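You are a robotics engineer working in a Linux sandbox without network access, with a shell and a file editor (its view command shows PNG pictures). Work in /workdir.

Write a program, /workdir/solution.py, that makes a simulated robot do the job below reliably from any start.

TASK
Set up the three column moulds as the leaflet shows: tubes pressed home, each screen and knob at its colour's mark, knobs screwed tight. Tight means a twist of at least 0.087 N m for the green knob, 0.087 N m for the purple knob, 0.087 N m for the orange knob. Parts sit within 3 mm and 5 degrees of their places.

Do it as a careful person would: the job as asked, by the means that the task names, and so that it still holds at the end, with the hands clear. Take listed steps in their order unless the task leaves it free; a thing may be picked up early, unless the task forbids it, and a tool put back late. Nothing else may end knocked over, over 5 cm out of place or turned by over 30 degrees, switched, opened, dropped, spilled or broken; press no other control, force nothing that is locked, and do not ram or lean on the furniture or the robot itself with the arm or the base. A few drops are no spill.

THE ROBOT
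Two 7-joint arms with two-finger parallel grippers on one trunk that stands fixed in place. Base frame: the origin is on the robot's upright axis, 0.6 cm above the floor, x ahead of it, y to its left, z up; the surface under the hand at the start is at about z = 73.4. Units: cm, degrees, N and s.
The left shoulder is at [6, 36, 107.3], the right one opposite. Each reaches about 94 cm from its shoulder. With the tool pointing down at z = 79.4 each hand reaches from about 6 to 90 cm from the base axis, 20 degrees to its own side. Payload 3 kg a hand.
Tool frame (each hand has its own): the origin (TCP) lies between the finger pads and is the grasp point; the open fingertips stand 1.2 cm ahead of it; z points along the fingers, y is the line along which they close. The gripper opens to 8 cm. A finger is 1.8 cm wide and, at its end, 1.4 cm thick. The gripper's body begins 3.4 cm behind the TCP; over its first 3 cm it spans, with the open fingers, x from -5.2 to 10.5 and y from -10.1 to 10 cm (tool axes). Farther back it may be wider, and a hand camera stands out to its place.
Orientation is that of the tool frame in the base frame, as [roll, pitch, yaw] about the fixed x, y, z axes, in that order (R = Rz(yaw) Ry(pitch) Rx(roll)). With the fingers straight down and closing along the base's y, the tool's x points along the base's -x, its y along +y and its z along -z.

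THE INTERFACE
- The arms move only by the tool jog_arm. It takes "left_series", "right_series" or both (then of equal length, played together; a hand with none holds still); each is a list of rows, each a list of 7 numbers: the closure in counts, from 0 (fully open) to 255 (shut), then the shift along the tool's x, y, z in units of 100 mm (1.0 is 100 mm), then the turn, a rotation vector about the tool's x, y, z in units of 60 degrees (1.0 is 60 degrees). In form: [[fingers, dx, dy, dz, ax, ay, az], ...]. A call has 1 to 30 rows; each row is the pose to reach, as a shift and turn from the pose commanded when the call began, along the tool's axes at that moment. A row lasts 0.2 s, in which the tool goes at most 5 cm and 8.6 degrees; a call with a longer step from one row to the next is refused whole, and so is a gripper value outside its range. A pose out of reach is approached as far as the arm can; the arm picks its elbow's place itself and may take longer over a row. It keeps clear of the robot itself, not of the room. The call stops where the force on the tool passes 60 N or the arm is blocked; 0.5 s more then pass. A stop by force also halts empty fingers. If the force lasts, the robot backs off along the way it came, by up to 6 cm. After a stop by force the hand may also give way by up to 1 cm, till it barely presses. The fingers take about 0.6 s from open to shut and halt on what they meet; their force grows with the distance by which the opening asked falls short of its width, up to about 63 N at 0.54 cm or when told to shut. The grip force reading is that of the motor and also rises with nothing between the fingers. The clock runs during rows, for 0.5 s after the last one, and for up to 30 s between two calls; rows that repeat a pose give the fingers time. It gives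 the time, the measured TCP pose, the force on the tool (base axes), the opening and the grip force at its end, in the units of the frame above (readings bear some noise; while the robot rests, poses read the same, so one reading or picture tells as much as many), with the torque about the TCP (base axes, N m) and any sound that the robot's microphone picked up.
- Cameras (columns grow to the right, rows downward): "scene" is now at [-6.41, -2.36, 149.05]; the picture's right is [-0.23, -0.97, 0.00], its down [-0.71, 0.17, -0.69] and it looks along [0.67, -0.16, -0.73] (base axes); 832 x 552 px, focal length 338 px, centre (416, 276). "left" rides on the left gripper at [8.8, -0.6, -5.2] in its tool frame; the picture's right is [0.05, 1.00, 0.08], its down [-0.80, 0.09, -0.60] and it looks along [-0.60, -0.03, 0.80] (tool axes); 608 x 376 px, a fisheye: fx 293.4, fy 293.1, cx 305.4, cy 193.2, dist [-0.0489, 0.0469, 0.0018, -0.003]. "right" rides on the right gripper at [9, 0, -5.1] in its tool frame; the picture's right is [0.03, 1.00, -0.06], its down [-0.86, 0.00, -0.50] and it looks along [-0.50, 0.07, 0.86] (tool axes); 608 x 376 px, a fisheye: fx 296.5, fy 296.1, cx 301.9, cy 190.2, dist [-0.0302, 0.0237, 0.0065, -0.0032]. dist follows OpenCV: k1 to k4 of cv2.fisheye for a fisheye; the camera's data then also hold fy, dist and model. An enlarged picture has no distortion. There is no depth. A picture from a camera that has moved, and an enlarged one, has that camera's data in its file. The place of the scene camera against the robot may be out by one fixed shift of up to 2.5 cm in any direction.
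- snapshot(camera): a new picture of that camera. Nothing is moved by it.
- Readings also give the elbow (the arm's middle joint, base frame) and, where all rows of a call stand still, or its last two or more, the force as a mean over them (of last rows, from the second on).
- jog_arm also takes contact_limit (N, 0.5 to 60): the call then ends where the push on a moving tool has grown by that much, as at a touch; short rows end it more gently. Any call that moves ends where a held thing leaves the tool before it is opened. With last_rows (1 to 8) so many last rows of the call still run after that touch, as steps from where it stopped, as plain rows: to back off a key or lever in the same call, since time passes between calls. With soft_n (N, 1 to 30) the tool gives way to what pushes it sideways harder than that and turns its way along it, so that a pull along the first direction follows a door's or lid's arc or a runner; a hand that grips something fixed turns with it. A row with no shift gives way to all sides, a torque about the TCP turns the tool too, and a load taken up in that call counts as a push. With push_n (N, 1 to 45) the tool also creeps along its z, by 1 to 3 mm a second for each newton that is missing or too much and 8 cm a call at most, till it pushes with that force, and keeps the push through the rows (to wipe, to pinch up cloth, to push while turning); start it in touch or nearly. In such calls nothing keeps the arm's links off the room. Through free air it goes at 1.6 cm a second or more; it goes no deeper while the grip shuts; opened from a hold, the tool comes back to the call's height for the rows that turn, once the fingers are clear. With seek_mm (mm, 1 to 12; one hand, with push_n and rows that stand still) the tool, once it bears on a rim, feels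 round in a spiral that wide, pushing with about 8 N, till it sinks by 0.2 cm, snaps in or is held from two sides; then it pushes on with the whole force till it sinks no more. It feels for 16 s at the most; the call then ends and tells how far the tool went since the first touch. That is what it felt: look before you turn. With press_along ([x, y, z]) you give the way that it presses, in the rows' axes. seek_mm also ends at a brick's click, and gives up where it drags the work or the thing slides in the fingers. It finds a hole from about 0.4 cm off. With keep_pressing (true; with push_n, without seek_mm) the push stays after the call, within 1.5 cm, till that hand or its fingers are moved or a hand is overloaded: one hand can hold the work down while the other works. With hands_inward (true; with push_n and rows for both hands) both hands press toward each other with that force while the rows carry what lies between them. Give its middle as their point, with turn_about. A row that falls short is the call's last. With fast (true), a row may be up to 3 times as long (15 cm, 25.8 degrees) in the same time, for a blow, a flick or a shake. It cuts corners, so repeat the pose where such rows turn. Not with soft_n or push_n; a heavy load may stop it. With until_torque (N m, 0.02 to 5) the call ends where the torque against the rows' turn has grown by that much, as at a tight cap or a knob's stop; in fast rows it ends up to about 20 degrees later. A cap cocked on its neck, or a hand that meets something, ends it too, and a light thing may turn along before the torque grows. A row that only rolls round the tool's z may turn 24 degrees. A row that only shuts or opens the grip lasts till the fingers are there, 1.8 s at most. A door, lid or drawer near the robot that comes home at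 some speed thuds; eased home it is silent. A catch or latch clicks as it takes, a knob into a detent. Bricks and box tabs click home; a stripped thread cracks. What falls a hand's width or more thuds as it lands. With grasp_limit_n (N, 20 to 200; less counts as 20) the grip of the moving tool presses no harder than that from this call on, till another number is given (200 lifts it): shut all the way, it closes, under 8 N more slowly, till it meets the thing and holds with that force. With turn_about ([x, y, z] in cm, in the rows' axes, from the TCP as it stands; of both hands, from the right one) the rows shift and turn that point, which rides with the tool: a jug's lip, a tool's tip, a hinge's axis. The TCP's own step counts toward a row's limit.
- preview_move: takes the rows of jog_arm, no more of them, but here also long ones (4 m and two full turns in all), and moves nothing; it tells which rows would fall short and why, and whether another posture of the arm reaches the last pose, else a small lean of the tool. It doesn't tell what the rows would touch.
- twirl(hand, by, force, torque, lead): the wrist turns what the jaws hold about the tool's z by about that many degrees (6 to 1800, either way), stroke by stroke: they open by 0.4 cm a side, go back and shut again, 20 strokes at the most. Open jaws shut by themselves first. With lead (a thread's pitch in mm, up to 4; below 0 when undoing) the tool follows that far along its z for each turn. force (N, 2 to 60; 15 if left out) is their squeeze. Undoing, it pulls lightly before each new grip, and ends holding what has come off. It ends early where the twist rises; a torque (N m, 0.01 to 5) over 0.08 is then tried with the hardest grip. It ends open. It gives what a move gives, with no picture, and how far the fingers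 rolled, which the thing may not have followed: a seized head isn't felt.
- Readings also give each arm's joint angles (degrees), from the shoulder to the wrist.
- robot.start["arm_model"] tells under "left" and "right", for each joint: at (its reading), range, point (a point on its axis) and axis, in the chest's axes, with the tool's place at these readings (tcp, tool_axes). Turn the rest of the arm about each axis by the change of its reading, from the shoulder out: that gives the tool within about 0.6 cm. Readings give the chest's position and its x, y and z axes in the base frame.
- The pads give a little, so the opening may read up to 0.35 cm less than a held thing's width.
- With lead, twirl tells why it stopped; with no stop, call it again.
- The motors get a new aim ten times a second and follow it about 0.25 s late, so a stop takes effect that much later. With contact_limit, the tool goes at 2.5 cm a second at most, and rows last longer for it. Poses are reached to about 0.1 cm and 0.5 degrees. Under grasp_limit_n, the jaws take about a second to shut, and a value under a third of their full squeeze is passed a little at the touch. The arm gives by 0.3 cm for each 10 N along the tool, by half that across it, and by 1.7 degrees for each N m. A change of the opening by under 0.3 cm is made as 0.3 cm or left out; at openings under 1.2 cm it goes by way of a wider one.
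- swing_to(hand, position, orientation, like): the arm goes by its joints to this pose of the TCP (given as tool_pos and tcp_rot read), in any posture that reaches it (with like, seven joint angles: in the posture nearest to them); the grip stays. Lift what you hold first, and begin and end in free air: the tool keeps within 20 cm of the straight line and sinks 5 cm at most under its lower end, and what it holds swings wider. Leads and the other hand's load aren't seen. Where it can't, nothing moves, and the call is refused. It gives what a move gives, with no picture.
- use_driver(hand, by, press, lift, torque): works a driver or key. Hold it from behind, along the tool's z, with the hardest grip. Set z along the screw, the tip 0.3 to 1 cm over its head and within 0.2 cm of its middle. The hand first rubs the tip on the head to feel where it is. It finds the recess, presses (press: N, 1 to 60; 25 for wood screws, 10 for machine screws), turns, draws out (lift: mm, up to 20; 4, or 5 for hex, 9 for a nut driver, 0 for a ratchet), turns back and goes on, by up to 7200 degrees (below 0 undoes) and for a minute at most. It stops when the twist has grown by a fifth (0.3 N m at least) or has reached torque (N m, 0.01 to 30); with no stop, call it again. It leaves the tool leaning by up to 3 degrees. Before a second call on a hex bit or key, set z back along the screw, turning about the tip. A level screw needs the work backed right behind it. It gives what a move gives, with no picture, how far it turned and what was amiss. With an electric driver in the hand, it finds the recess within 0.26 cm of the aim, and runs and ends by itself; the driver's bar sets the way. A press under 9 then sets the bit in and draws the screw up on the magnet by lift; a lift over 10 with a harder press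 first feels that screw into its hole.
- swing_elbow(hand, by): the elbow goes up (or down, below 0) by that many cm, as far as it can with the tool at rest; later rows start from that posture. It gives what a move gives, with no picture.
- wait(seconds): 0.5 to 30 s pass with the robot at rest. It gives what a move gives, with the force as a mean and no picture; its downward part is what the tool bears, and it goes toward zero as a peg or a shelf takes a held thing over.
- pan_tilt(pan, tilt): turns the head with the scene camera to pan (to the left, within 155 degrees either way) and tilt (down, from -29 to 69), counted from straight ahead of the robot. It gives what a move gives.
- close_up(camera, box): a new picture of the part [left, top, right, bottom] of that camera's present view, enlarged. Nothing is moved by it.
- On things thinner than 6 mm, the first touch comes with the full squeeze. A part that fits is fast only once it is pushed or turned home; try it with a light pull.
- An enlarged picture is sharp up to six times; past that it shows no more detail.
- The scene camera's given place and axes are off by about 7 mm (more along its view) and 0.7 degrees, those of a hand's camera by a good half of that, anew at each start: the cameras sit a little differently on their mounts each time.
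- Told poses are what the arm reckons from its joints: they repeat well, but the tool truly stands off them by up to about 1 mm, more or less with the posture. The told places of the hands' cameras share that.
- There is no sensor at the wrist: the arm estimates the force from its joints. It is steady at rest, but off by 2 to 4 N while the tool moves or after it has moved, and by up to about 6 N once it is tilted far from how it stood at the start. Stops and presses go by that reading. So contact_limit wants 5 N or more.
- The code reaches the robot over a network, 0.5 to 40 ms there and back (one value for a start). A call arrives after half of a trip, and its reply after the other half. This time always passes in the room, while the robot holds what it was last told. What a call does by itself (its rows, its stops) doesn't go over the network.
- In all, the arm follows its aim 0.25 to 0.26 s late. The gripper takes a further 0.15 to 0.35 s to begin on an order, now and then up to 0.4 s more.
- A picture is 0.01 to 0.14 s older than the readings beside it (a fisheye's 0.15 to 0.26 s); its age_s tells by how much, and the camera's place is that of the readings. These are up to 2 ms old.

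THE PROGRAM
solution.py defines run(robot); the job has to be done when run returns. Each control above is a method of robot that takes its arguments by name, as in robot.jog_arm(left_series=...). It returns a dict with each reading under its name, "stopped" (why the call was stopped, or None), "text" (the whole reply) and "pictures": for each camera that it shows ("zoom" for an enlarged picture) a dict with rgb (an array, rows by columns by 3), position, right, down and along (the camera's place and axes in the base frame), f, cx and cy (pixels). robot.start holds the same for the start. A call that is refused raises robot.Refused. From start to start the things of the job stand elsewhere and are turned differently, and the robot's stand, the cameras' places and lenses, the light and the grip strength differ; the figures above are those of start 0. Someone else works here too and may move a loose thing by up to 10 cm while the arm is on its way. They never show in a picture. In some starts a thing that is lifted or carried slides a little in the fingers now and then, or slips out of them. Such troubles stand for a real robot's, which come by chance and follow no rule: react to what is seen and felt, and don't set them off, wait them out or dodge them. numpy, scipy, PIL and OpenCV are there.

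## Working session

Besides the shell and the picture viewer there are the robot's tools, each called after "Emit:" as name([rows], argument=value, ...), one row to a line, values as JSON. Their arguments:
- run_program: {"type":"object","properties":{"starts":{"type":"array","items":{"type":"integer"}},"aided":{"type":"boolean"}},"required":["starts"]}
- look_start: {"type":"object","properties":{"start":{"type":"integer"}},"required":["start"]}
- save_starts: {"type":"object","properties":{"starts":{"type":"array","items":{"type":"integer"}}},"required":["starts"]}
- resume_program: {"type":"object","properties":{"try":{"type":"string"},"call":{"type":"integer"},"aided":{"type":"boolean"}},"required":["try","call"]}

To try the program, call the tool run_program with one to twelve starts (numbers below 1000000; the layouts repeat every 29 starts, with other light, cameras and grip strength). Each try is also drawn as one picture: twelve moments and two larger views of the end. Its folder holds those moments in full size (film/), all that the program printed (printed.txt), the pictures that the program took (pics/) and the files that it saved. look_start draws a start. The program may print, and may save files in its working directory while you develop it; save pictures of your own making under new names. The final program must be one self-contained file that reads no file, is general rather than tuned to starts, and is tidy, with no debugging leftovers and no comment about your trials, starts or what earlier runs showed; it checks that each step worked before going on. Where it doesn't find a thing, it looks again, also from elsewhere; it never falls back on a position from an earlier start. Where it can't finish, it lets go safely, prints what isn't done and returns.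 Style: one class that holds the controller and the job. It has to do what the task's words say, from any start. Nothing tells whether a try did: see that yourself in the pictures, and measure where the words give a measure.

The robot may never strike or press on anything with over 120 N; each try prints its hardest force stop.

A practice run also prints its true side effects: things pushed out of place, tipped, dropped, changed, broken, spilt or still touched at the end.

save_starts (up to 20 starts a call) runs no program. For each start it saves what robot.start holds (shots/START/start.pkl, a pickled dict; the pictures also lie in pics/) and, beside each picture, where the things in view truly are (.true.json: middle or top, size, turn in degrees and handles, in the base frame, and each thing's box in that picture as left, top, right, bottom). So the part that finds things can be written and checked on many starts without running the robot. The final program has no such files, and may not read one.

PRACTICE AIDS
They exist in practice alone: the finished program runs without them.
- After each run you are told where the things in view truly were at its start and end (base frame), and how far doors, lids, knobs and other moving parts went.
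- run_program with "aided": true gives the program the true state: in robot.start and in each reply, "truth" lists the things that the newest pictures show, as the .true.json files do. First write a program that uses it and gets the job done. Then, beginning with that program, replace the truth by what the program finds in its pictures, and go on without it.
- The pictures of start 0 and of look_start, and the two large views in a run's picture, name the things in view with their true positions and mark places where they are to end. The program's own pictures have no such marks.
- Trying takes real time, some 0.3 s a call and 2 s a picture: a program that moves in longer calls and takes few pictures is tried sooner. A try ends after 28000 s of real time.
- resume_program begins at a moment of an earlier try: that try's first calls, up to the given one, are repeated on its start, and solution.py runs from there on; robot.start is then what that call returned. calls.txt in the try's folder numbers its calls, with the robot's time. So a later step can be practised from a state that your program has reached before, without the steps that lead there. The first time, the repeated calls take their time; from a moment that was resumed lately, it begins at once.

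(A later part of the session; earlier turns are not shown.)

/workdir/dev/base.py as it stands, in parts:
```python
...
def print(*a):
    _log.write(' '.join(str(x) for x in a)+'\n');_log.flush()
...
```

Emit:
resume_program(try="036_start27", call=191)

```text
start 27: the program ran to its end; ended at 297 s after 1 calls; force stops 1, the hardest at 79 N; side effects: cm tube1 is still touched; picture: runs/038_start27/film.png
truly, at the start (base frame, cm): end cup middle [63.2, -29.7, 75.5], turned -60.0 degrees; green screen middle [95.8, -41.3, 82.9], turned -95.0 degrees; centring guide middle [62.4, 4.5, 75.2], turned -100.0 degrees; end cup middle [67.6, 16.9, 75.5], turned -48.0 degrees; purple screen middle [75.5, -40.3, 82.9], turned -126.0 degrees; centring guide middle [74.2, -32.6, 75.2], turned -109.0 degrees; end cup middle [84.2, -32.4, 75.5], turned -86.0 degrees; orange screen middle [69.2, -41.8, 82.9], turned -113.0 degrees; centring guide middle [81.1, 13.2, 75.2], turned -67.0 degrees; clear tube middle [58.3, 26.9, 80.2], turned -69.0 degrees; green knob middle [70.1, -8.0, 75.4], turned -114.0 degrees; clear tube middle [66.6, 29.7, 80.2], turned -94.0 degrees; purple knob middle [68.1, -1.0, 75.4], turned -53.0 degrees; clear tube middle [88.3, 28.8, 80.2], turned -91.0 degrees; orange knob middle [59.4, -2.7, 75.4], turned -105.0 degrees
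truly, at the end (base frame, cm): end cup middle [80.8, -18.3, 77.2], turned -53.0 degrees; green screen middle [95.8, -41.3, 82.9], turned -95.0 degrees; centring guide middle [62.4, 4.5, 75.2], turned -100.0 degrees; end cup middle [79.7, -7.7, 77.2], turned -104.0 degrees; purple screen middle [75.5, -40.3, 82.9], turned -126.0 degrees; centring guide middle [74.2, -32.6, 75.2], turned -109.0 degrees; end cup middle [78.5, 2.9, 77.2], turned -179.0 degrees; orange screen middle [69.2, -41.8, 82.9], turned -113.0 degrees; centring guide middle [81.1, 13.2, 75.2], turned -67.0 degrees; clear tube middle [78.5, 2.9, 82.5], turned -92.0 degrees; green knob middle [70.1, -8.0, 75.4], turned -114.0 degrees; clear tube middle [79.8, -7.8, 82.5], turned -117.0 degrees; purple knob middle [68.1, -1.0, 75.4], turned -53.0 degrees; clear tube middle [88.3, 28.8, 80.2], turned -91.0 degrees; orange knob middle [59.4, -2.7, 75.4], turned -105.0 degrees; leaflet middle [103.0, -10.2, 86.5], turned -96.0 degrees
t: 296.4
left_tool_pos: [80.26, -8.17, 85.83]
left_tcp_rot: [179.9, 17.7, 141.6]
left_ft_force: [-3.0, 0.6, 0.9]
left_wrist_torque: [-0.04, 0.22, 0.29]
left_finger_gap: 5.22
left_grip_force: 31.1
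left_joint angles: [26.4, 78.4, 13.5, 28.5, -11.9, 56.3, -6.2]
left_elbow: [34.3, 19.79, 105.78]
right_tool_pos: [27.88, -71.87, 112.2]
right_tcp_rot: [-180.0, 0.3, 124.7]
right_ft_force: [-0.5, 0.5, 0.7]
right_wrist_torque: [-0.13, 0.18, 0.0]
right_finger_gap: 6.59
right_grip_force: 0.0
right_joint angles: [-28.1, -27.6, -26.6, 136.0, -12.9, 69.3, 7.8]
right_elbow: [-2.89, -35.4, 138.69]
left joints allow a turn about the tool's z of: [200.0, -130.0]
chest position: [-0.01, -0.0, 107.28]
chest axes: [[1.0, 0.0, 0.0002], [0.0, 1.0, -0.0001], [-0.0002, 0.0001, 1.0]]
head pan, tilt: [-12.0, 41.9]
heard: snap
stops so far: 1, the hardest at 79 N
stopped in row 2 (left hand): the force on the tool passed its limit at 79 N (the readings are from after the stop); the commanded pose is now the measured one
t: 297.4
left_tool_pos: [80.26, -8.18, 85.83]
left_tcp_rot: [179.9, 17.7, 141.6]
left_ft_force: [-2.1, 0.6, -0.3]
left_mean force: [-2.18, 0.5, -0.08]
left_wrist_torque: [-0.04, 0.17, 0.28]
left_finger_gap: 5.22
left_grip_force: 30.3
left_joint angles: [26.4, 78.4, 13.5, 28.5, -11.9, 56.3, -6.2]
left_elbow: [34.3, 19.79, 105.78]
right_tool_pos: [27.9, -71.87, 112.18]
right_tcp_rot: [-180.0, 0.3, 124.7]
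right_ft_force: [-0.6, 0.5, 0.4]
right_mean force: [-0.57, 0.52, 0.38]
right_wrist_torque: [-0.1, 0.18, 0.02]
right_finger_gap: 6.59
right_grip_force: 0.0
right_joint angles: [-28.1, -27.6, -26.6, 136.0, -12.9, 69.3, 7.8]
right_elbow: [-2.89, -35.4, 138.69]
chest position: [0.01, -0.01, 107.28]
chest axes: [[1.0, 0.0, 0.0], [0.0, 1.0, 0.0], [0.0, 0.0, 1.0]]
head pan, tilt: [-12.0, 41.9]
stops so far: 1, the hardest at 79 N
```

```bash
cd /workdir && grep -l "passed its limit" runs/*/log.txt; grep -h -B14 "passed its limit" runs/0[12]*/log.txt | cut -c1-130 | tail -50; cat > solution.py <<'E'
import numpy as np
from scipy.spatial.transform import Rotation
def run(robot):
    s=robot.start
    for k in range(16):
        print(s['left_tool_pos'],s['left_tcp_rot'],s['left_ft_force'],s['left_finger_gap'],[l for l in s['text'].splitlines() if 'heard' in l or 'stopped' in l])
        if 'snap' in s['text']: break
        R=Rotation.from_euler('xyz',s['left_tcp_rot'],degrees=True).as_matrix()
        s=robot.jog_arm(left_series=[[255,*(-0.03*f*R[2]).tolist(),0,0,0] for f in(.5,1)])
E
```

```text
runs/004_start0/log.txt
runs/015_start7/log.txt
runs/022_start7/log.txt
[163 234]    press [77.59, -16.03, 85.09] F [-12.1, -1.9, 28.6] M [0.19, -0.1, 0.23] gap 4.95 q [10, 51, 8, 75, -7, 56, -12]
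[168 238]    examine tube sup 0.58 vis 0.86 d [0.09 0.21 0.19] turn [-0.14  0.39 -0.  ] seat [0.32 0.29 1.13]
[168 238] SETBACK the tube did not stay where it was put
[179 245] SURVEY missing set()  tube [ 68.3 -58.8] 0.79;  tube [86.2  3. ] 0.65;  tube [ 70.9 -21.6] 0.62 FALLEN [0.12 0.99 0.  ];
[179 245] MOVE tube None right -> table cost 16.3 [ 71.01 -20.31  78.38] tilt 34 roll 73 => [ 54.6  -69.57  84.43] tilt 56 roll -1
[183 262]    examine tube sup 0.25 vis 1.00 d [ 1.27 -1.54 -0.  ] turn [-0.    0.   -2.54]
[183 262] SETBACK the tube is not where it was seen
[195 271] SURVEY missing set()  tube [ 68.2 -58.7] 0.76;  tube [86.2  3. ] 0.64;  tube [71.9  2.7] 0.56 FALLEN [-0.21  0.98  0.  ]
[195 271] MOVE tube None right -> green cost 0.4 [ 68.2  -58.7   84.41] tilt 0 roll 0 => [ 77.22 -16.29  86.51] tilt 0 roll -15
[198 286]    examine tube sup 0.90 vis 1.00 d [ 0.12 -0.03  0.01] turn [-0.  0. -0.]
[204 293]    gripped 4.96 [68.31, -58.78, 84.43] F [0.7, -1.7, -1.6] M [0.27, 0.13, 0.16] gap 4.95 q [-13, 37, -8, 100, 7, 43, -4]
[208 300]    in hand sup 0.75 vis 0.69 d [-0.01 -0.    0.  ] turn [ 0.05 -0.48  0.  ]
[208 300]    mouth cup sup 0.39 vis 0.72 d [-0.2   0.24  0.  ] turn [0. 0. 0.] seat [-0.14  0.28  1.59]
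[210 303]    > stops so far: 1, the hardest at 65 N
[210 303]    > stopped in row 3 (right hand): the force on the tool passed its limit at 65 N (the readings are from after the stop
[210 303] SETBACK the right arm stopped, as stopped in row 3 (right hand): the force on the tool passed its limit at 65 N (the rea
--
[194 297]    lowered 0.22 [76.07, -26.01, 86.62] F [1.2, -1.2, 0.2] M [0.11, 0.2, 0.18] gap 4.95 q [-5, 43, 16, 88, -15, 52, -7]
[196 299]    press [76.1, -26.01, 86.61] F [-0.5, -1.7, 5.4] M [0.08, 0.28, 0.19] gap 4.95 q [-5, 43, 16, 87, -15, 52, -7]
[197 300]    press [76.16, -26.01, 86.61] F [-1.9, -1.9, 10.5] M [0.07, 0.36, 0.17] gap 4.95 q [-5, 43, 16, 87, -15, 52, -7]
[198 301]    press [76.15, -26.0, 86.6] F [-2.5, -0.5, 15.8] M [-0.03, 0.27, 0.13] gap 4.95 q [-5, 43, 16, 87, -15, 52, -7]
[199 302]    press [76.2, -25.99, 86.6] F [-4.8, -1.4, 19.9] M [-0.01, 0.33, 0.11] gap 4.95 q [-5, 43, 16, 87, -15, 52, -7]
[200 302]    press [76.25, -25.97, 86.59] F [-4.8, -1.6, 24.8] M [0.13, 0.34, 0.13] gap 4.95 q [-5, 43, 16, 87, -15, 51, -7]
[201 303]    press [76.3, -25.95, 86.57] F [-4.6, -2.0, 27.8] M [0.17, 0.35, 0.14] gap 4.95 q [-5, 44, 16, 87, -15, 51, -7]
[202 304]    press [76.4, -25.96, 86.54] F [-3.2, 0.7, 30.6] M [0.06, 0.2, 0.06] gap 4.95 q [-5, 44, 16, 87, -15, 51, -7]
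[203 305]    press [76.3, -25.98, 85.16] F [-2.2, 0.3, 12.3] M [0.14, -0.2, 0.0] gap 4.95 q [-5, 45, 16, 87, -15, 50, -7]
[204 306]    press [76.34, -25.96, 85.16] F [-3.9, -1.4, 20.5] M [0.16, -0.05, 0.04] gap 4.95 q [-5, 45, 16, 87, -15, 50, -6]
[205 307]    press [76.4, -25.96, 85.15] F [-3.3, -1.4, 23.6] M [0.31, 0.18, 0.08] gap 4.95 q [-5, 45, 16, 87, -15, 50, -7]
[206 308]    press [76.4, -25.95, 85.15] F [-3.5, -1.9, 27.9] M [0.28, 0.21, 0.07] gap 4.95 q [-5, 45, 16, 87, -15, 50, -7]
[207 309]    press [76.46, -25.94, 85.11] F [-4.3, -0.8, 33.1] M [0.19, 0.16, 0.13] gap 4.95 q [-5, 45, 16, 87, -15, 50, -7]
[208 310]    > heard: snap
[208 310]    > stopped in row 2 (right hand): the force on the tool passed its limit at 66 N (the readings are from after the stop
```

Emit:
resume_program(try="036_start27", call=178)

```text
start 27: the program ran to its end; ended at 296 s after 13 calls; force stops 0; side effects: cm tube1 is still touched; picture: runs/039_start27/film.png
truly, at the start (base frame, cm): end cup middle [63.2, -29.7, 75.5], turned -60.0 degrees; green screen middle [95.8, -41.3, 82.9], turned -95.0 degrees; centring guide middle [62.4, 4.5, 75.2], turned -100.0 degrees; end cup middle [67.6, 16.9, 75.5], turned -48.0 degrees; purple screen middle [75.5, -40.3, 82.9], turned -126.0 degrees; centring guide middle [74.2, -32.6, 75.2], turned -109.0 degrees; end cup middle [84.2, -32.4, 75.5], turned -86.0 degrees; orange screen middle [69.2, -41.8, 82.9], turned -113.0 degrees; centring guide middle [81.1, 13.2, 75.2], turned -67.0 degrees; clear tube middle [58.3, 26.9, 80.2], turned -69.0 degrees; green knob middle [70.1, -8.0, 75.4], turned -114.0 degrees; clear tube middle [66.6, 29.7, 80.2], turned -94.0 degrees; purple knob middle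 [68.1, -1.0, 75.4], turned -53.0 degrees; clear tube middle [88.3, 28.8, 80.2], turned -91.0 degrees; orange knob middle [59.4, -2.7, 75.4], turned -105.0 degrees
truly, at the end (base frame, cm): end cup middle [80.8, -18.3, 77.2], turned -53.0 degrees; green screen middle [95.8, -41.3, 82.9], turned -95.0 degrees; centring guide middle [62.4, 4.5, 75.2], turned -100.0 degrees; end cup middle [79.7, -7.8, 77.2], turned -105.0 degrees; purple screen middle [75.5, -40.3, 82.9], turned -126.0 degrees; centring guide middle [74.2, -32.6, 75.2], turned -109.0 degrees; end cup middle [78.5, 2.9, 77.2], turned -179.0 degrees; orange screen middle [69.2, -41.8, 82.9], turned -113.0 degrees; centring guide middle [81.1, 13.2, 75.2], turned -67.0 degrees; clear tube middle [78.5, 2.9, 82.5], turned -92.0 degrees; green knob middle [70.1, -8.0, 75.4], turned -114.0 degrees; clear tube middle [79.8, -7.8, 82.5], turned -117.0 degrees; purple knob middle [68.1, -1.0, 75.4], turned -53.0 degrees; clear tube middle [88.3, 28.8, 80.2], turned -91.0 degrees; orange knob middle [59.4, -2.7, 75.4], turned -105.0 degrees; leaflet middle [103.0, -10.2, 86.5], turned -96.0 degrees
[79.85, -8.06, 87.13] [-179.8, 16.6, 141.7] [-1.6, 0.0, -0.7] 5.22 []
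[79.88, -8.08, 87.11] [-179.8, 16.7, 141.7] [-2.4, 0.7, 3.8] 5.22 []
[79.92, -8.06, 87.12] [-179.8, 16.8, 141.7] [-2.4, 1.0, 6.8] 5.22 []
[79.94, -8.05, 87.12] [-179.8, 16.8, 141.7] [-4.1, 1.9, 10.4] 5.22 []
[79.92, -8.07, 87.1] [180.0, 17.0, 141.7] [-4.9, 1.9, 14.8] 5.22 []
[79.97, -8.08, 87.08] [179.9, 17.0, 141.6] [-5.1, 2.3, 17.5] 5.22 []
[80.01, -8.11, 87.04] [179.8, 17.2, 141.6] [-4.7, 1.7, 19.6] 5.22 []
[80.08, -8.14, 87.02] [179.8, 17.4, 141.6] [-6.1, 3.0, 24.5] 5.22 []
[80.12, -8.14, 87.03] [179.8, 17.6, 141.6] [-6.9, 4.2, 28.3] 5.22 []
[80.2, -8.18, 87.06] [179.8, 17.7, 141.6] [-9.3, 4.9, 33.3] 5.22 []
[80.29, -8.24, 87.05] [179.8, 18.1, 141.5] [-9.6, 3.6, 36.1] 5.22 []
[80.32, -8.27, 87.04] [179.8, 18.3, 141.4] [-10.6, 4.2, 40.6] 5.22 []
[80.38, -8.3, 86.97] [180.0, 18.5, 141.5] [-10.1, 4.4, 42.7] 5.22 []
[80.25, -8.22, 85.82] [180.0, 18.1, 141.6] [-8.6, 3.5, 34.2] 5.22 ['heard: snap']
```

```bash
cd /workdir && python3 build.py final && md5sum solution.py bak/solution_036.py; python3 -c "print([n%29 for n in (1024,2013,3002,4501,12345,54321,77777,100003,250000,480011,731313,999001)])"
```

```text
1544 lines
63f678f65e56b99a9e46b063ed40aaca  solution.py
63f678f65e56b99a9e46b063ed40aaca  bak/solution_036.py
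[9, 12, 15, 6, 20, 4, 28, 11, 20, 3, 20, 9]
```

Emit:
run_program(starts=[1024,2013,3002,4501,12345,54321,77777,100003,250000,480011,731313,999001])

```text
start 1024: the program ran to its end; ended at 1444 s after 966 calls; force stops 0; side effects: none; picture: runs/040_start1024/film.png
truly, at the start (base frame, cm): end cup middle [62.0, -38.8, 74.7], turned -108.0 degrees; green screen middle [72.9, -55.2, 81.7], turned -115.0 degrees; centring guide middle [59.0, -27.3, 74.4], turned -107.0 degrees; end cup middle [71.9, -46.0, 74.7], turned -94.0 degrees; purple screen middle [87.0, -52.7, 81.7], turned -95.0 degrees; centring guide middle [81.1, -41.5, 74.4], turned -127.0 degrees; end cup middle [67.5, -9.7, 74.7], turned -98.0 degrees; orange screen middle [63.6, -57.1, 81.7], turned -45.0 degrees; centring guide middle [82.6, 3.9, 74.4], turned -86.0 degrees; clear tube middle [61.4, 13.0, 79.2], turned -147.0 degrees; green knob middle [65.4, -0.3, 74.7], turned -86.0 degrees; clear tube middle [76.9, 20.0, 79.2], turned -91.0 degrees; purple knob middle [74.3, 5.2, 74.7], turned -125.0 degrees; clear tube middle [82.4, 15.7, 79.2], turned -82.0 degrees; orange knob middle [59.6, -19.5, 74.7], turned -108.0 degrees
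truly, at the end (base frame, cm): end cup middle [79.8, -17.8, 76.3], turned -107.0 degrees; green screen middle [80.0, -7.6, 83.8], turned 171.0 degrees; centring guide middle [79.8, -17.7, 87.2], turned -143.0 degrees; end cup middle [80.1, -7.7, 76.3], turned -34.0 degrees; purple screen middle [79.7, -17.7, 83.8], turned -115.0 degrees; centring guide middle [79.4, -27.8, 87.2], turned -154.0 degrees; end cup middle [79.5, -27.8, 76.3], turned -123.0 degrees; orange screen middle [79.4, -27.7, 83.8], turned -179.0 degrees; centring guide middle [80.0, -7.7, 87.2], turned -73.0 degrees; clear tube middle [79.5, -27.8, 81.3], turned 161.0 degrees; green knob middle [80.0, -7.6, 92.3], turned 97.0 degrees; clear tube middle [80.1, -7.7, 81.3], turned -128.0 degrees; purple knob middle [79.7, -17.7, 92.3], turned 74.0 degrees; clear tube middle [79.8, -17.8, 81.3], turned -143.0 degrees; orange knob middle [79.4, -27.7, 92.3], turned 22.0 degrees
The orange knob is tight, with a twist of about 0.17 N m.
The green knob is tight, with a twist of about 0.17 N m.
The purple knob is tight, with a twist of about 0.14 N m.
All three moulds are set up.

start 2013: the program ran to its end; ended at 1384 s after 934 calls; force stops 0; side effects: none; picture: runs/040_start2013/film.png
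truly, at the start (base frame, cm): end cup middle [58.7, 4.9, 75.4], turned -63.0 degrees; green screen middle [81.3, 16.8, 81.8], turned -115.0 degrees; centring guide middle [62.2, -30.7, 75.1], turned -88.0 degrees; end cup middle [68.0, 7.0, 75.4], turned -67.0 degrees; purple screen middle [71.8, 20.5, 81.8], turned -81.0 degrees; centring guide middle [72.3, -38.5, 75.1], turned -39.0 degrees; end cup middle [77.3, 6.7, 75.4], turned -89.0 degrees; orange screen middle [58.3, 22.4, 81.8], turned -104.0 degrees; centring guide middle [81.7, -35.5, 75.1], turned -119.0 degrees; clear tube middle [64.4, -44.8, 79.5], turned -93.0 degrees; green knob middle [68.2, -4.4, 75.4], turned -104.0 degrees; clear tube middle [89.0, -40.6, 79.5], turned -89.0 degrees; purple knob middle [63.1, -18.0, 75.4], turned -67.0 degrees; clear tube middle [77.2, -47.4, 79.5], turned -105.0 degrees; orange knob middle [68.0, -13.0, 75.4], turned -108.0 degrees
truly, at the end (base frame, cm): end cup middle [80.6, -14.3, 76.9], turned 173.0 degrees; green screen middle [80.4, -4.9, 83.8], turned 43.0 degrees; centring guide middle [81.0, -23.5, 86.9], turned 167.0 degrees; end cup middle [81.0, -23.5, 76.9], turned 155.0 degrees; purple screen middle [80.6, -14.3, 83.8], turned 62.0 degrees; centring guide middle [80.6, -14.3, 86.9], turned -155.0 degrees; end cup middle [80.5, -5.0, 76.9], turned -114.0 degrees; orange screen middle [81.0, -23.5, 83.8], turned -7.0 degrees; centring guide middle [80.4, -5.0, 86.9], turned 176.0 degrees; clear tube middle [81.0, -23.5, 81.5], turned 144.0 degrees; green knob middle [80.4, -4.9, 91.6], turned 69.0 degrees; clear tube middle [80.5, -5.0, 81.5], turned -161.0 degrees; purple knob middle [80.6, -14.3, 91.6], turned 74.0 degrees; clear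 tube middle [80.6, -14.3, 81.5], turned 137.0 degrees; orange knob middle [81.0, -23.5, 91.6], turned 17.0 degrees; cross divider middle [65.7, 61.3, 76.8], turned -89.0 degrees
The orange knob is tight, with a twist of about 0.22 N m.
The purple knob is tight, with a twist of about 0.28 N m.
The green knob is tight, with a twist of about 0.23 N m.
All three moulds are set up.

start 3002: the program ran to its end; ended at 1529 s after 952 calls; force stops 0; side effects: cm guide2 was dropped, not set down; picture: runs/040_start3002/film.png
truly, at the start (base frame, cm): end cup middle [63.9, 5.6, 76.1], turned -68.0 degrees; green screen middle [66.9, -55.6, 82.6], turned -95.0 degrees; centring guide middle [57.4, -30.0, 75.8], turned -122.0 degrees; end cup middle [74.8, 1.5, 76.1], turned -103.0 degrees; purple screen middle [89.6, -41.1, 82.6], turned -140.0 degrees; centring guide middle [86.8, 2.6, 75.8], turned -145.0 degrees; end cup middle [70.2, -44.5, 76.1], turned -68.0 degrees; orange screen middle [60.6, -52.1, 82.6], turned -122.0 degrees; centring guide middle [82.1, -41.5, 75.8], turned -83.0 degrees; clear tube middle [63.2, 18.7, 80.2], turned -92.0 degrees; green knob middle [66.9, -21.3, 76.0], turned -91.0 degrees; clear tube middle [71.8, 22.6, 80.2], turned -128.0 degrees; purple knob middle [56.0, -22.8, 76.0], turned -119.0 degrees; clear tube middle [81.4, 19.3, 80.2], turned -90.0 degrees; orange knob middle [63.2, -16.9, 76.0], turned -90.0 degrees
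truly, at the end (base frame, cm): end cup middle [78.0, -27.2, 77.6], turned -125.0 degrees; green screen middle [78.8, -8.4, 84.5], turned -39.0 degrees; centring guide middle [92.9, -12.3, 77.4], turned -118.0 degrees; end cup middle [78.8, -8.4, 77.6], turned 176.0 degrees; purple screen middle [78.3, -17.7, 84.5], turned -90.0 degrees; centring guide middle [78.3, -17.8, 87.7], turned 42.0 degrees; end cup middle [78.3, -17.8, 77.6], turned -80.0 degrees; orange screen middle [77.9, -27.2, 84.5], turned -99.0 degrees; centring guide middle [78.8, -8.4, 87.7], turned -90.0 degrees; clear tube middle [78.8, -8.4, 82.2], turned -180.0 degrees; green knob middle [78.8, -8.4, 92.5], turned 83.0 degrees; clear tube middle [78.3, -17.8, 82.2], turned 161.0 degrees; purple knob middle [78.3, -17.7, 92.5], turned 17.0 degrees; clear tube middle [78.0, -27.2, 82.2], turned -139.0 degrees; orange knob middle [63.2, -16.9, 76.0], turned -90.0 degrees
Looking again: the guide slipped out of the fingers.
Looking again: the guide did not stay where it was put.
Looking again: the guide slipped out of the fingers.
Looking again: a guide is missing.
Looking again: a guide is missing.
Looking again: a guide is missing.
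The green knob is tight, with a twist of about 0.19 N m.
The purple knob is tight, with a twist of about 0.22 N m.
Not done: the orange mould lacks its guide, knob.

start 4501: the program ran to its end; ended at 1626 s after 1058 calls; force stops 0; side effects: none; picture: runs/040_start4501/film.png
truly, at the start (base frame, cm): end cup middle [63.2, 7.4, 75.9], turned -114.0 degrees; green screen middle [70.6, -49.9, 82.3], turned -66.0 degrees; centring guide middle [66.9, -18.7, 75.6], turned -76.0 degrees; end cup middle [72.6, 7.1, 75.9], turned -68.0 degrees; purple screen middle [84.2, -51.1, 82.3], turned -109.0 degrees; centring guide middle [67.0, -28.5, 75.6], turned -97.0 degrees; end cup middle [80.5, 4.9, 75.9], turned -84.0 degrees; orange screen middle [61.6, -49.3, 82.3], turned -101.0 degrees; centring guide middle [81.0, -40.3, 75.6], turned -83.0 degrees; clear tube middle [74.4, 25.4, 80.0], turned -84.0 degrees; green knob middle [62.1, -24.0, 75.8], turned -116.0 degrees; clear tube middle [60.3, 15.5, 80.0], turned -101.0 degrees; purple knob middle [65.4, -40.4, 75.8], turned -88.0 degrees; clear tube middle [93.5, 10.8, 80.0], turned -76.0 degrees; orange knob middle [77.9, -34.0, 75.8], turned -63.0 degrees
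truly, at the end (base frame, cm): end cup middle [81.5, -14.1, 77.4], turned -59.0 degrees; green screen middle [81.4, -4.7, 84.3], turned -2.0 degrees; centring guide middle [81.7, -23.3, 87.4], turned -119.0 degrees; end cup middle [81.7, -23.4, 77.4], turned -103.0 degrees; purple screen middle [81.6, -14.1, 84.3], turned 174.0 degrees; centring guide middle [81.6, -14.1, 87.4], turned -59.0 degrees; end cup middle [81.5, -4.8, 77.4], turned 38.0 degrees; orange screen middle [81.7, -23.3, 84.3], turned -171.0 degrees; centring guide middle [81.4, -4.7, 87.4], turned -17.0 degrees; clear tube middle [81.5, -4.8, 82.0], turned -18.0 degrees; green knob middle [81.4, -4.7, 92.2], turned 172.0 degrees; clear tube middle [81.7, -23.4, 82.0], turned 174.0 degrees; purple knob middle [81.6, -14.1, 92.2], turned 69.0 degrees; clear tube middle [81.5, -14.1, 82.0], turned -82.0 degrees; orange knob middle [81.7, -23.3, 92.2], turned 68.0 degrees
Looking again: the cup slipped out of the fingers.
Looking again: the cup is not where it was seen.
Looking again: the tube slipped out of the fingers.
The orange knob is tight, with a twist of about 0.17 N m.
The purple knob is tight, with a twist of about 0.20 N m.
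The green knob is tight, with a twist of about 0.18 N m.
All three moulds are set up.

start 12345: the program ran to its end; ended at 1291 s after 839 calls; force stops 0; side effects: none; picture: runs/040_start12345/film.png
truly, at the start (base frame, cm): end cup middle [60.4, -41.9, 76.3], turned -75.0 degrees; green screen middle [70.4, -57.3, 83.6], turned -125.0 degrees; centring guide middle [66.6, -5.7, 75.9], turned -99.0 degrees; end cup middle [81.7, -39.4, 76.3], turned -48.0 degrees; purple screen middle [63.2, -50.4, 83.6], turned -47.0 degrees; centring guide middle [86.6, 0.3, 75.9], turned -90.0 degrees; end cup middle [63.0, 5.2, 76.3], turned -99.0 degrees; orange screen middle [83.9, -52.0, 83.6], turned -80.0 degrees; centring guide middle [70.6, -38.7, 75.9], turned -75.0 degrees; clear tube middle [63.4, 14.8, 81.0], turned -86.0 degrees; green knob middle [57.6, -24.1, 76.2], turned -98.0 degrees; clear tube middle [74.0, 12.3, 81.0], turned -82.0 degrees; purple knob middle [69.1, -32.7, 76.2], turned -116.0 degrees; clear tube middle [79.4, 19.7, 81.0], turned -72.0 degrees; orange knob middle [60.3, -9.4, 76.2], turned -95.0 degrees
truly, at the end (base frame, cm): end cup middle [79.0, -28.8, 78.0], turned -49.0 degrees; green screen middle [79.0, -7.6, 85.8], turned -2.0 degrees; centring guide middle [78.9, -28.8, 89.4], turned -135.0 degrees; end cup middle [79.0, -7.6, 78.0], turned -92.0 degrees; purple screen middle [78.9, -18.2, 85.8], turned 74.0 degrees; centring guide middle [78.9, -18.2, 89.4], turned 38.0 degrees; end cup middle [79.0, -18.2, 78.0], turned -164.0 degrees; orange screen middle [78.9, -28.8, 85.8], turned 48.0 degrees; centring guide middle [79.0, -7.6, 89.4], turned -103.0 degrees; clear tube middle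 [79.0, -28.8, 83.2], turned -135.0 degrees; green knob middle [79.0, -7.6, 94.8], turned 45.0 degrees; clear tube middle [79.0, -7.6, 83.2], turned -96.0 degrees; purple knob middle [78.9, -18.2, 94.8], turned 31.0 degrees; clear tube middle [79.0, -18.2, 83.2], turned -108.0 degrees; orange knob middle [78.9, -28.8, 94.8], turned 23.0 degrees
The orange knob is tight, with a twist of about 0.20 N m.
The green knob is tight, with a twist of about 0.18 N m.
The purple knob is tight, with a twist of about 0.19 N m.
All three moulds are set up.

start 54321: the program ran to its end; ended at 1574 s after 1055 calls; force stops 0; side effects: none; picture: runs/040_start54321/film.png
truly, at the start (base frame, cm): end cup middle [60.0, 3.4, 75.7], turned -42.0 degrees; green screen middle [72.4, 25.5, 82.7], turned -86.0 degrees; centring guide middle [61.5, -35.7, 75.4], turned -114.0 degrees; end cup middle [65.5, 12.4, 75.7], turned -53.0 degrees; purple screen middle [70.8, -41.2, 82.7], turned -69.0 degrees; centring guide middle [69.1, -33.2, 75.4], turned -103.0 degrees; end cup middle [79.0, 9.1, 75.7], turned -72.0 degrees; orange screen middle [89.9, -34.8, 82.7], turned -58.0 degrees; centring guide middle [79.7, -34.5, 75.4], turned -59.0 degrees; clear tube middle [72.3, -52.1, 80.2], turned -86.0 degrees; green knob middle [61.7, -20.5, 75.6], turned -45.0 degrees; clear tube middle [59.6, 23.4, 80.2], turned -96.0 degrees; purple knob middle [66.7, -3.1, 75.6], turned -62.0 degrees; clear tube middle [88.1, 18.8, 80.2], turned -57.0 degrees; orange knob middle [55.7, -7.5, 75.6], turned -78.0 degrees; cross divider middle [64.4, 62.3, 76.9], turned -88.0 degrees
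truly, at the end (base frame, cm): end cup middle [80.4, -13.0, 77.3], turned -70.0 degrees; green screen middle [80.0, -2.8, 84.8], turned -81.0 degrees; centring guide middle [80.5, -12.9, 88.2], turned -108.0 degrees; end cup middle [80.8, -23.1, 77.3], turned -105.0 degrees; purple screen middle [80.4, -12.9, 84.8], turned 69.0 degrees; centring guide middle [80.9, -23.1, 88.2], turned -94.0 degrees; end cup middle [80.0, -2.9, 77.3], turned -132.0 degrees; orange screen middle [80.8, -23.0, 84.8], turned 68.0 degrees; centring guide middle [80.0, -2.8, 88.2], turned -92.0 degrees; clear tube middle [80.4, -13.0, 82.3], turned -40.0 degrees; green knob middle [80.0, -2.8, 93.4], turned 17.0 degrees; clear tube middle [80.8, -23.1, 82.3], turned -140.0 degrees; purple knob middle [80.4, -12.9, 93.4], turned 86.0 degrees; clear tube middle [80.0, -2.9, 82.3], turned -91.0 degrees; orange knob middle [80.8, -23.0, 93.4], turned 41.0 degrees; cross divider middle [64.4, 62.3, 76.9], turned -88.0 degrees
The orange knob is tight, with a twist of about 0.17 N m.
Looking again: the knob is not where it was seen.
The purple knob is tight, with a twist of about 0.14 N m.
The green knob is tight, with a twist of about 0.16 N m.
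All three moulds are set up.

start 77777: the program ran to its end; ended at 1392 s after 904 calls; force stops 0; side effects: none; picture: runs/040_start77777/film.png
truly, at the start (base frame, cm): end cup middle [54.0, 13.9, 75.4], turned -90.0 degrees; green screen middle [66.6, -42.1, 81.8], turned -86.0 degrees; centring guide middle [59.3, -5.5, 75.1], turned -101.0 degrees; end cup middle [65.4, 9.3, 75.4], turned -102.0 degrees; purple screen middle [59.9, 26.9, 81.8], turned -117.0 degrees; centring guide middle [67.5, -12.4, 75.1], turned -88.0 degrees; end cup middle [76.4, 14.2, 75.4], turned -76.0 degrees; orange screen middle [78.7, -45.0, 81.8], turned -98.0 degrees; centring guide middle [58.5, -14.3, 75.1], turned -36.0 degrees; clear tube middle [84.8, -45.9, 79.5], turned -84.0 degrees; green knob middle [64.7, -27.3, 75.3], turned -100.0 degrees; clear tube middle [70.1, 28.5, 79.5], turned -65.0 degrees; purple knob middle [75.0, -28.1, 75.3], turned -129.0 degrees; clear tube middle [83.1, 27.7, 79.5], turned -71.0 degrees; orange knob middle [62.8, -35.4, 75.3], turned -60.0 degrees
truly, at the end (base frame, cm): end cup middle [80.0, -7.9, 76.8], turned -132.0 degrees; green screen middle [78.9, 1.4, 83.8], turned 116.0 degrees; centring guide middle [80.0, -7.8, 86.9], turned -127.0 degrees; end cup middle [81.1, -17.1, 76.8], turned -138.0 degrees; purple screen middle [80.0, -7.7, 83.8], turned 25.0 degrees; centring guide middle [81.1, -17.1, 86.9], turned -92.0 degrees; end cup middle [78.9, 1.4, 76.8], turned -89.0 degrees; orange screen middle [81.1, -17.0, 83.8], turned 28.0 degrees; centring guide middle [78.9, 1.4, 86.9], turned -29.0 degrees; clear tube middle [81.1, -17.1, 81.5], turned -109.0 degrees; green knob middle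 [78.9, 1.4, 91.7], turned 129.0 degrees; clear tube middle [78.9, 1.4, 81.5], turned -100.0 degrees; purple knob middle [80.0, -7.7, 91.7], turned 39.0 degrees; clear tube middle [80.0, -7.9, 81.5], turned -127.0 degrees; orange knob middle [81.1, -17.0, 91.7], turned 108.0 degrees; cross divider middle [57.7, 65.9, 76.7], turned -83.0 degrees
Looking again: the screen slipped out of the fingers.
The orange knob is tight, with a twist of about 0.16 N m.
The purple knob is tight, with a twist of about 0.16 N m.
The green knob is tight, with a twist of about 0.20 N m.
All three moulds are set up.

start 100003: the program ran to its end; ended at 1271 s after 867 calls; force stops 0; side effects: none; picture: runs/040_start100003/film.png
truly, at the start (base frame, cm): end cup middle [61.9, -1.4, 75.0], turned -67.0 degrees; green screen middle [57.1, -52.8, 81.9], turned -84.0 degrees; centring guide middle [59.7, -25.6, 74.7], turned -57.0 degrees; end cup middle [70.5, -44.1, 75.0], turned -118.0 degrees; purple screen middle [88.2, -48.5, 81.9], turned -104.0 degrees; centring guide middle [74.1, 2.4, 74.7], turned -63.0 degrees; end cup middle [80.4, -39.3, 75.0], turned -127.0 degrees; orange screen middle [72.3, -51.0, 81.9], turned -132.0 degrees; centring guide middle [61.8, -14.3, 74.7], turned -126.0 degrees; clear tube middle [62.2, 14.9, 79.4], turned -56.0 degrees; green knob middle [69.7, -31.3, 75.0], turned -70.0 degrees; clear tube middle [73.3, 11.0, 79.4], turned -77.0 degrees; purple knob middle [70.9, -14.9, 75.0], turned -71.0 degrees; clear tube middle [91.5, 11.6, 79.4], turned -99.0 degrees; orange knob middle [88.5, -3.6, 75.0], turned -125.0 degrees
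truly, at the end (base frame, cm): end cup middle [79.3, -28.1, 76.6], turned -90.0 degrees; green screen middle [79.4, -8.3, 83.9], turned 120.0 degrees; centring guide middle [79.4, -18.2, 87.2], turned -77.0 degrees; end cup middle [79.3, -8.3, 76.6], turned -25.0 degrees; purple screen middle [79.3, -18.2, 83.9], turned 107.0 degrees; centring guide middle [79.4, -8.2, 87.2], turned -115.0 degrees; end cup middle [79.4, -18.1, 76.6], turned -75.0 degrees; orange screen middle [79.2, -28.2, 83.9], turned -113.0 degrees; centring guide middle [79.3, -28.1, 87.2], turned -126.0 degrees; clear tube middle [79.3, -28.1, 81.5], turned -61.0 degrees; green knob middle [79.4, -8.3, 92.3], turned 125.0 degrees; clear tube middle [79.3, -8.3, 81.5], turned -115.0 degrees; purple knob middle [79.3, -18.2, 92.3], turned 136.0 degrees; clear tube middle [79.4, -18.1, 81.5], turned -144.0 degrees; orange knob middle [92.2, -0.5, 75.0], turned 10.0 degrees
Looking again: the right arm stopped, as it fell short.
While clearing the right hand: there is no clear way for the right hand.
The green knob is tight, with a twist of about 0.15 N m.
The purple knob is tight, with a twist of about 0.16 N m.
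Looking again: there is no clear way to take a knob.
Looking again: there is no clear way to take a knob.
Looking again: there is no clear way to take a knob.
Not done: the orange mould lacks its knob.

start 250000: the program ran to its end; ended at 1323 s after 858 calls; force stops 0; side effects: none; picture: runs/040_start250000/film.png
truly, at the start (base frame, cm): end cup middle [60.4, -41.9, 76.3], turned -75.0 degrees; green screen middle [70.4, -57.3, 83.6], turned -125.0 degrees; centring guide middle [66.6, -5.7, 75.9], turned -99.0 degrees; end cup middle [81.7, -39.4, 76.3], turned -48.0 degrees; purple screen middle [63.1, -50.4, 83.6], turned -47.0 degrees; centring guide middle [86.6, 0.3, 75.9], turned -90.0 degrees; end cup middle [63.0, 5.1, 76.3], turned -99.0 degrees; orange screen middle [83.8, -52.0, 83.6], turned -80.0 degrees; centring guide middle [70.6, -38.7, 75.9], turned -75.0 degrees; clear tube middle [63.4, 14.8, 81.0], turned -86.0 degrees; green knob middle [57.6, -24.1, 76.2], turned -98.0 degrees; clear tube middle [74.0, 12.3, 81.0], turned -82.0 degrees; purple knob middle [69.1, -32.8, 76.2], turned -116.0 degrees; clear tube middle [79.4, 19.7, 81.0], turned -72.0 degrees; orange knob middle [60.3, -9.4, 76.2], turned -95.0 degrees; cross divider middle [66.4, 57.7, 77.3], turned -90.0 degrees
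truly, at the end (base frame, cm): end cup middle [78.9, -28.8, 78.0], turned -38.0 degrees; green screen middle [79.0, -7.6, 85.8], turned 32.0 degrees; centring guide middle [78.9, -28.7, 89.4], turned -125.0 degrees; end cup middle [78.9, -18.2, 78.0], turned -54.0 degrees; purple screen middle [78.8, -18.2, 85.8], turned 120.0 degrees; centring guide middle [78.8, -18.2, 89.4], turned 58.0 degrees; end cup middle [79.0, -7.7, 78.0], turned -143.0 degrees; orange screen middle [78.9, -28.7, 85.8], turned 95.0 degrees; centring guide middle [79.0, -7.6, 89.4], turned -115.0 degrees; clear tube middle [78.9, -28.8, 83.2], turned -125.0 degrees; green knob middle [79.0, -7.6, 94.8], turned 79.0 degrees; clear tube middle [79.0, -7.7, 83.2], turned -115.0 degrees; purple knob middle [78.8, -18.2, 94.8], turned 77.0 degrees; clear tube middle [78.9, -18.2, 83.2], turned -122.0 degrees; orange knob middle [78.9, -28.7, 94.8], turned 70.0 degrees
Looking again: the cup is not where it was seen.
The orange knob is tight, with a twist of about 0.27 N m.
The green knob is tight, with a twist of about 0.26 N m.
The purple knob is tight, with a twist of about 0.27 N m.
All three moulds are set up.

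start 480011: the program ran to its end; ended at 1457 s after 942 calls; force stops 0; side effects: none; picture: runs/040_start480011/film.png
truly, at the start (base frame, cm): end cup middle [59.3, 8.1, 75.3], turned -56.0 degrees; green screen middle [57.7, -46.3, 81.9], turned -63.0 degrees; centring guide middle [60.3, -33.3, 75.0], turned -90.0 degrees; end cup middle [76.4, 6.7, 75.3], turned -82.0 degrees; purple screen middle [77.3, -51.9, 81.9], turned -127.0 degrees; centring guide middle [67.6, -33.6, 75.0], turned -70.0 degrees; end cup middle [83.2, 0.4, 75.3], turned -81.0 degrees; orange screen middle [68.5, -55.1, 81.9], turned -120.0 degrees; centring guide middle [84.4, -38.2, 75.0], turned -56.0 degrees; clear tube middle [65.6, 22.9, 79.5], turned -91.0 degrees; green knob middle [61.8, -17.2, 75.3], turned -118.0 degrees; clear tube middle [76.5, 17.9, 79.5], turned -75.0 degrees; purple knob middle [69.3, -19.6, 75.3], turned -118.0 degrees; clear tube middle [85.7, 18.6, 79.5], turned -79.0 degrees; orange knob middle [67.1, -23.3, 75.3], turned -80.0 degrees
truly, at the end (base frame, cm): end cup middle [79.0, -18.5, 76.8], turned -101.0 degrees; green screen middle [79.6, -9.0, 83.8], turned -152.0 degrees; centring guide middle [78.7, -27.8, 87.0], turned 154.0 degrees; end cup middle [78.7, -27.8, 76.8], turned 127.0 degrees; purple screen middle [79.0, -18.6, 83.8], turned 143.0 degrees; centring guide middle [79.0, -18.6, 87.0], turned -71.0 degrees; end cup middle [79.6, -9.0, 76.8], turned 58.0 degrees; orange screen middle [78.7, -27.7, 83.8], turned 149.0 degrees; centring guide middle [79.6, -9.0, 87.0], turned -127.0 degrees; clear tube middle [79.6, -9.0, 81.5], turned 120.0 degrees; green knob middle [79.6, -9.0, 91.9],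 turned 17.0 degrees; clear tube middle [78.7, -27.8, 81.5], turned 109.0 degrees; purple knob middle [79.0, -18.6, 91.9], turned 40.0 degrees; clear tube middle [79.0, -18.5, 81.5], turned -26.0 degrees; orange knob middle [78.7, -27.7, 91.9], turned 51.0 degrees
Looking again: the cup is not where it was seen.
Looking again: the tube slipped out of the fingers.
Looking again: the tube slipped out of the fingers.
The orange knob is tight, with a twist of about 0.15 N m.
The green knob is tight, with a twist of about 0.19 N m.
The purple knob is tight, with a twist of about 0.17 N m.
All three moulds are set up.

start 731313: the program ran to its end; ended at 1283 s after 844 calls; force stops 0; side effects: none; picture: runs/040_start731313/film.png
truly, at the start (base frame, cm): end cup middle [60.4, -41.9, 76.3], turned -75.0 degrees; green screen middle [70.4, -57.3, 83.6], turned -125.0 degrees; centring guide middle [66.6, -5.7, 75.9], turned -99.0 degrees; end cup middle [81.7, -39.4, 76.3], turned -48.0 degrees; purple screen middle [63.2, -50.4, 83.6], turned -47.0 degrees; centring guide middle [86.6, 0.3, 75.9], turned -90.0 degrees; end cup middle [63.0, 5.2, 76.3], turned -99.0 degrees; orange screen middle [83.9, -52.0, 83.6], turned -80.0 degrees; centring guide middle [70.6, -38.7, 75.9], turned -75.0 degrees; clear tube middle [63.4, 14.8, 81.0], turned -86.0 degrees; green knob middle [57.6, -24.1, 76.2], turned -98.0 degrees; clear tube middle [74.0, 12.3, 81.0], turned -82.0 degrees; purple knob middle [69.1, -32.7, 76.2], turned -116.0 degrees; clear tube middle [79.4, 19.7, 81.0], turned -72.0 degrees; orange knob middle [60.3, -9.4, 76.2], turned -95.0 degrees
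truly, at the end (base frame, cm): end cup middle [79.1, -7.7, 78.0], turned -26.0 degrees; green screen middle [79.1, -7.7, 85.8], turned -3.0 degrees; centring guide middle [79.0, -28.9, 89.4], turned -120.0 degrees; end cup middle [79.0, -18.2, 77.9], turned -97.0 degrees; purple screen middle [79.1, -18.1, 85.8], turned 72.0 degrees; centring guide middle [79.1, -18.2, 89.4], turned 26.0 degrees; end cup middle [79.0, -28.8, 78.0], turned -171.0 degrees; orange screen middle [79.0, -28.9, 85.8], turned 45.0 degrees; centring guide middle [79.1, -7.7, 89.4], turned -107.0 degrees; clear tube middle [79.1, -7.7, 83.2], turned -105.0 degrees; green knob middle [79.1, -7.7, 94.8], turned 43.0 degrees; clear tube middle [79.0, -18.2, 83.2], turned -124.0 degrees; purple knob middle [79.1, -18.1, 94.8], turned 29.0 degrees; clear tube middle [79.0, -28.8, 83.2], turned -108.0 degrees; orange knob middle [79.0, -28.9, 94.8], turned 22.0 degrees
The orange knob is tight, with a twist of about 0.19 N m.
The green knob is tight, with a twist of about 0.22 N m.
The purple knob is tight, with a twist of about 0.14 N m.
All three moulds are set up.

start 999001: the program ran to its end; ended at 1621 s after 1120 calls; force stops 0; side effects: none; picture: runs/040_start999001/film.png
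truly, at the start (base frame, cm): end cup middle [62.0, -38.8, 74.7], turned -108.0 degrees; green screen middle [72.9, -55.2, 81.7], turned -115.0 degrees; centring guide middle [59.0, -27.3, 74.4], turned -107.0 degrees; end cup middle [71.9, -46.0, 74.7], turned -94.0 degrees; purple screen middle [87.0, -52.7, 81.7], turned -95.0 degrees; centring guide middle [81.1, -41.5, 74.4], turned -127.0 degrees; end cup middle [67.5, -9.7, 74.7], turned -98.0 degrees; orange screen middle [63.6, -57.1, 81.7], turned -45.0 degrees; centring guide middle [82.6, 3.9, 74.4], turned -86.0 degrees; clear tube middle [61.4, 13.0, 79.2], turned -147.0 degrees; green knob middle [65.4, -0.4, 74.7], turned -86.0 degrees; clear tube middle [76.9, 20.0, 79.2], turned -91.0 degrees; purple knob middle [74.3, 5.2, 74.7], turned -125.0 degrees; clear tube middle [82.4, 15.7, 79.2], turned -82.0 degrees; orange knob middle [59.6, -19.5, 74.7], turned -108.0 degrees
truly, at the end (base frame, cm): end cup middle [79.7, -17.8, 76.3], turned -115.0 degrees; green screen middle [80.1, -7.6, 83.8], turned -173.0 degrees; centring guide middle [79.7, -17.7, 87.2], turned -125.0 degrees; end cup middle [80.1, -7.7, 76.3], turned -120.0 degrees; purple screen middle [79.7, -17.7, 83.8], turned -172.0 degrees; centring guide middle [79.4, -27.7, 87.2], turned -88.0 degrees; end cup middle [79.5, -27.8, 76.3], turned -71.0 degrees; orange screen middle [79.5, -27.7, 83.8], turned -134.0 degrees; centring guide middle [80.2, -7.6, 87.2], turned -168.0 degrees; clear tube middle [79.5, -27.8, 81.3], turned -133.0 degrees; green knob middle [80.1, -7.6, 92.3], turned 114.0 degrees; clear tube middle [80.1, -7.7, 81.3], turned 147.0 degrees; purple knob middle [79.7, -17.7, 92.3], turned 17.0 degrees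; clear tube middle [79.7, -17.8, 81.3], turned -125.0 degrees; orange knob middle [79.5, -27.7, 92.3], turned 65.0 degrees
Looking again: the cup is not where it was seen.
The orange knob is tight, with a twist of about 0.12 N m.
The green knob is tight, with a twist of about 0.15 N m.
The purple knob is tight, with a twist of about 0.12 N m.
All three moulds are set up.
```

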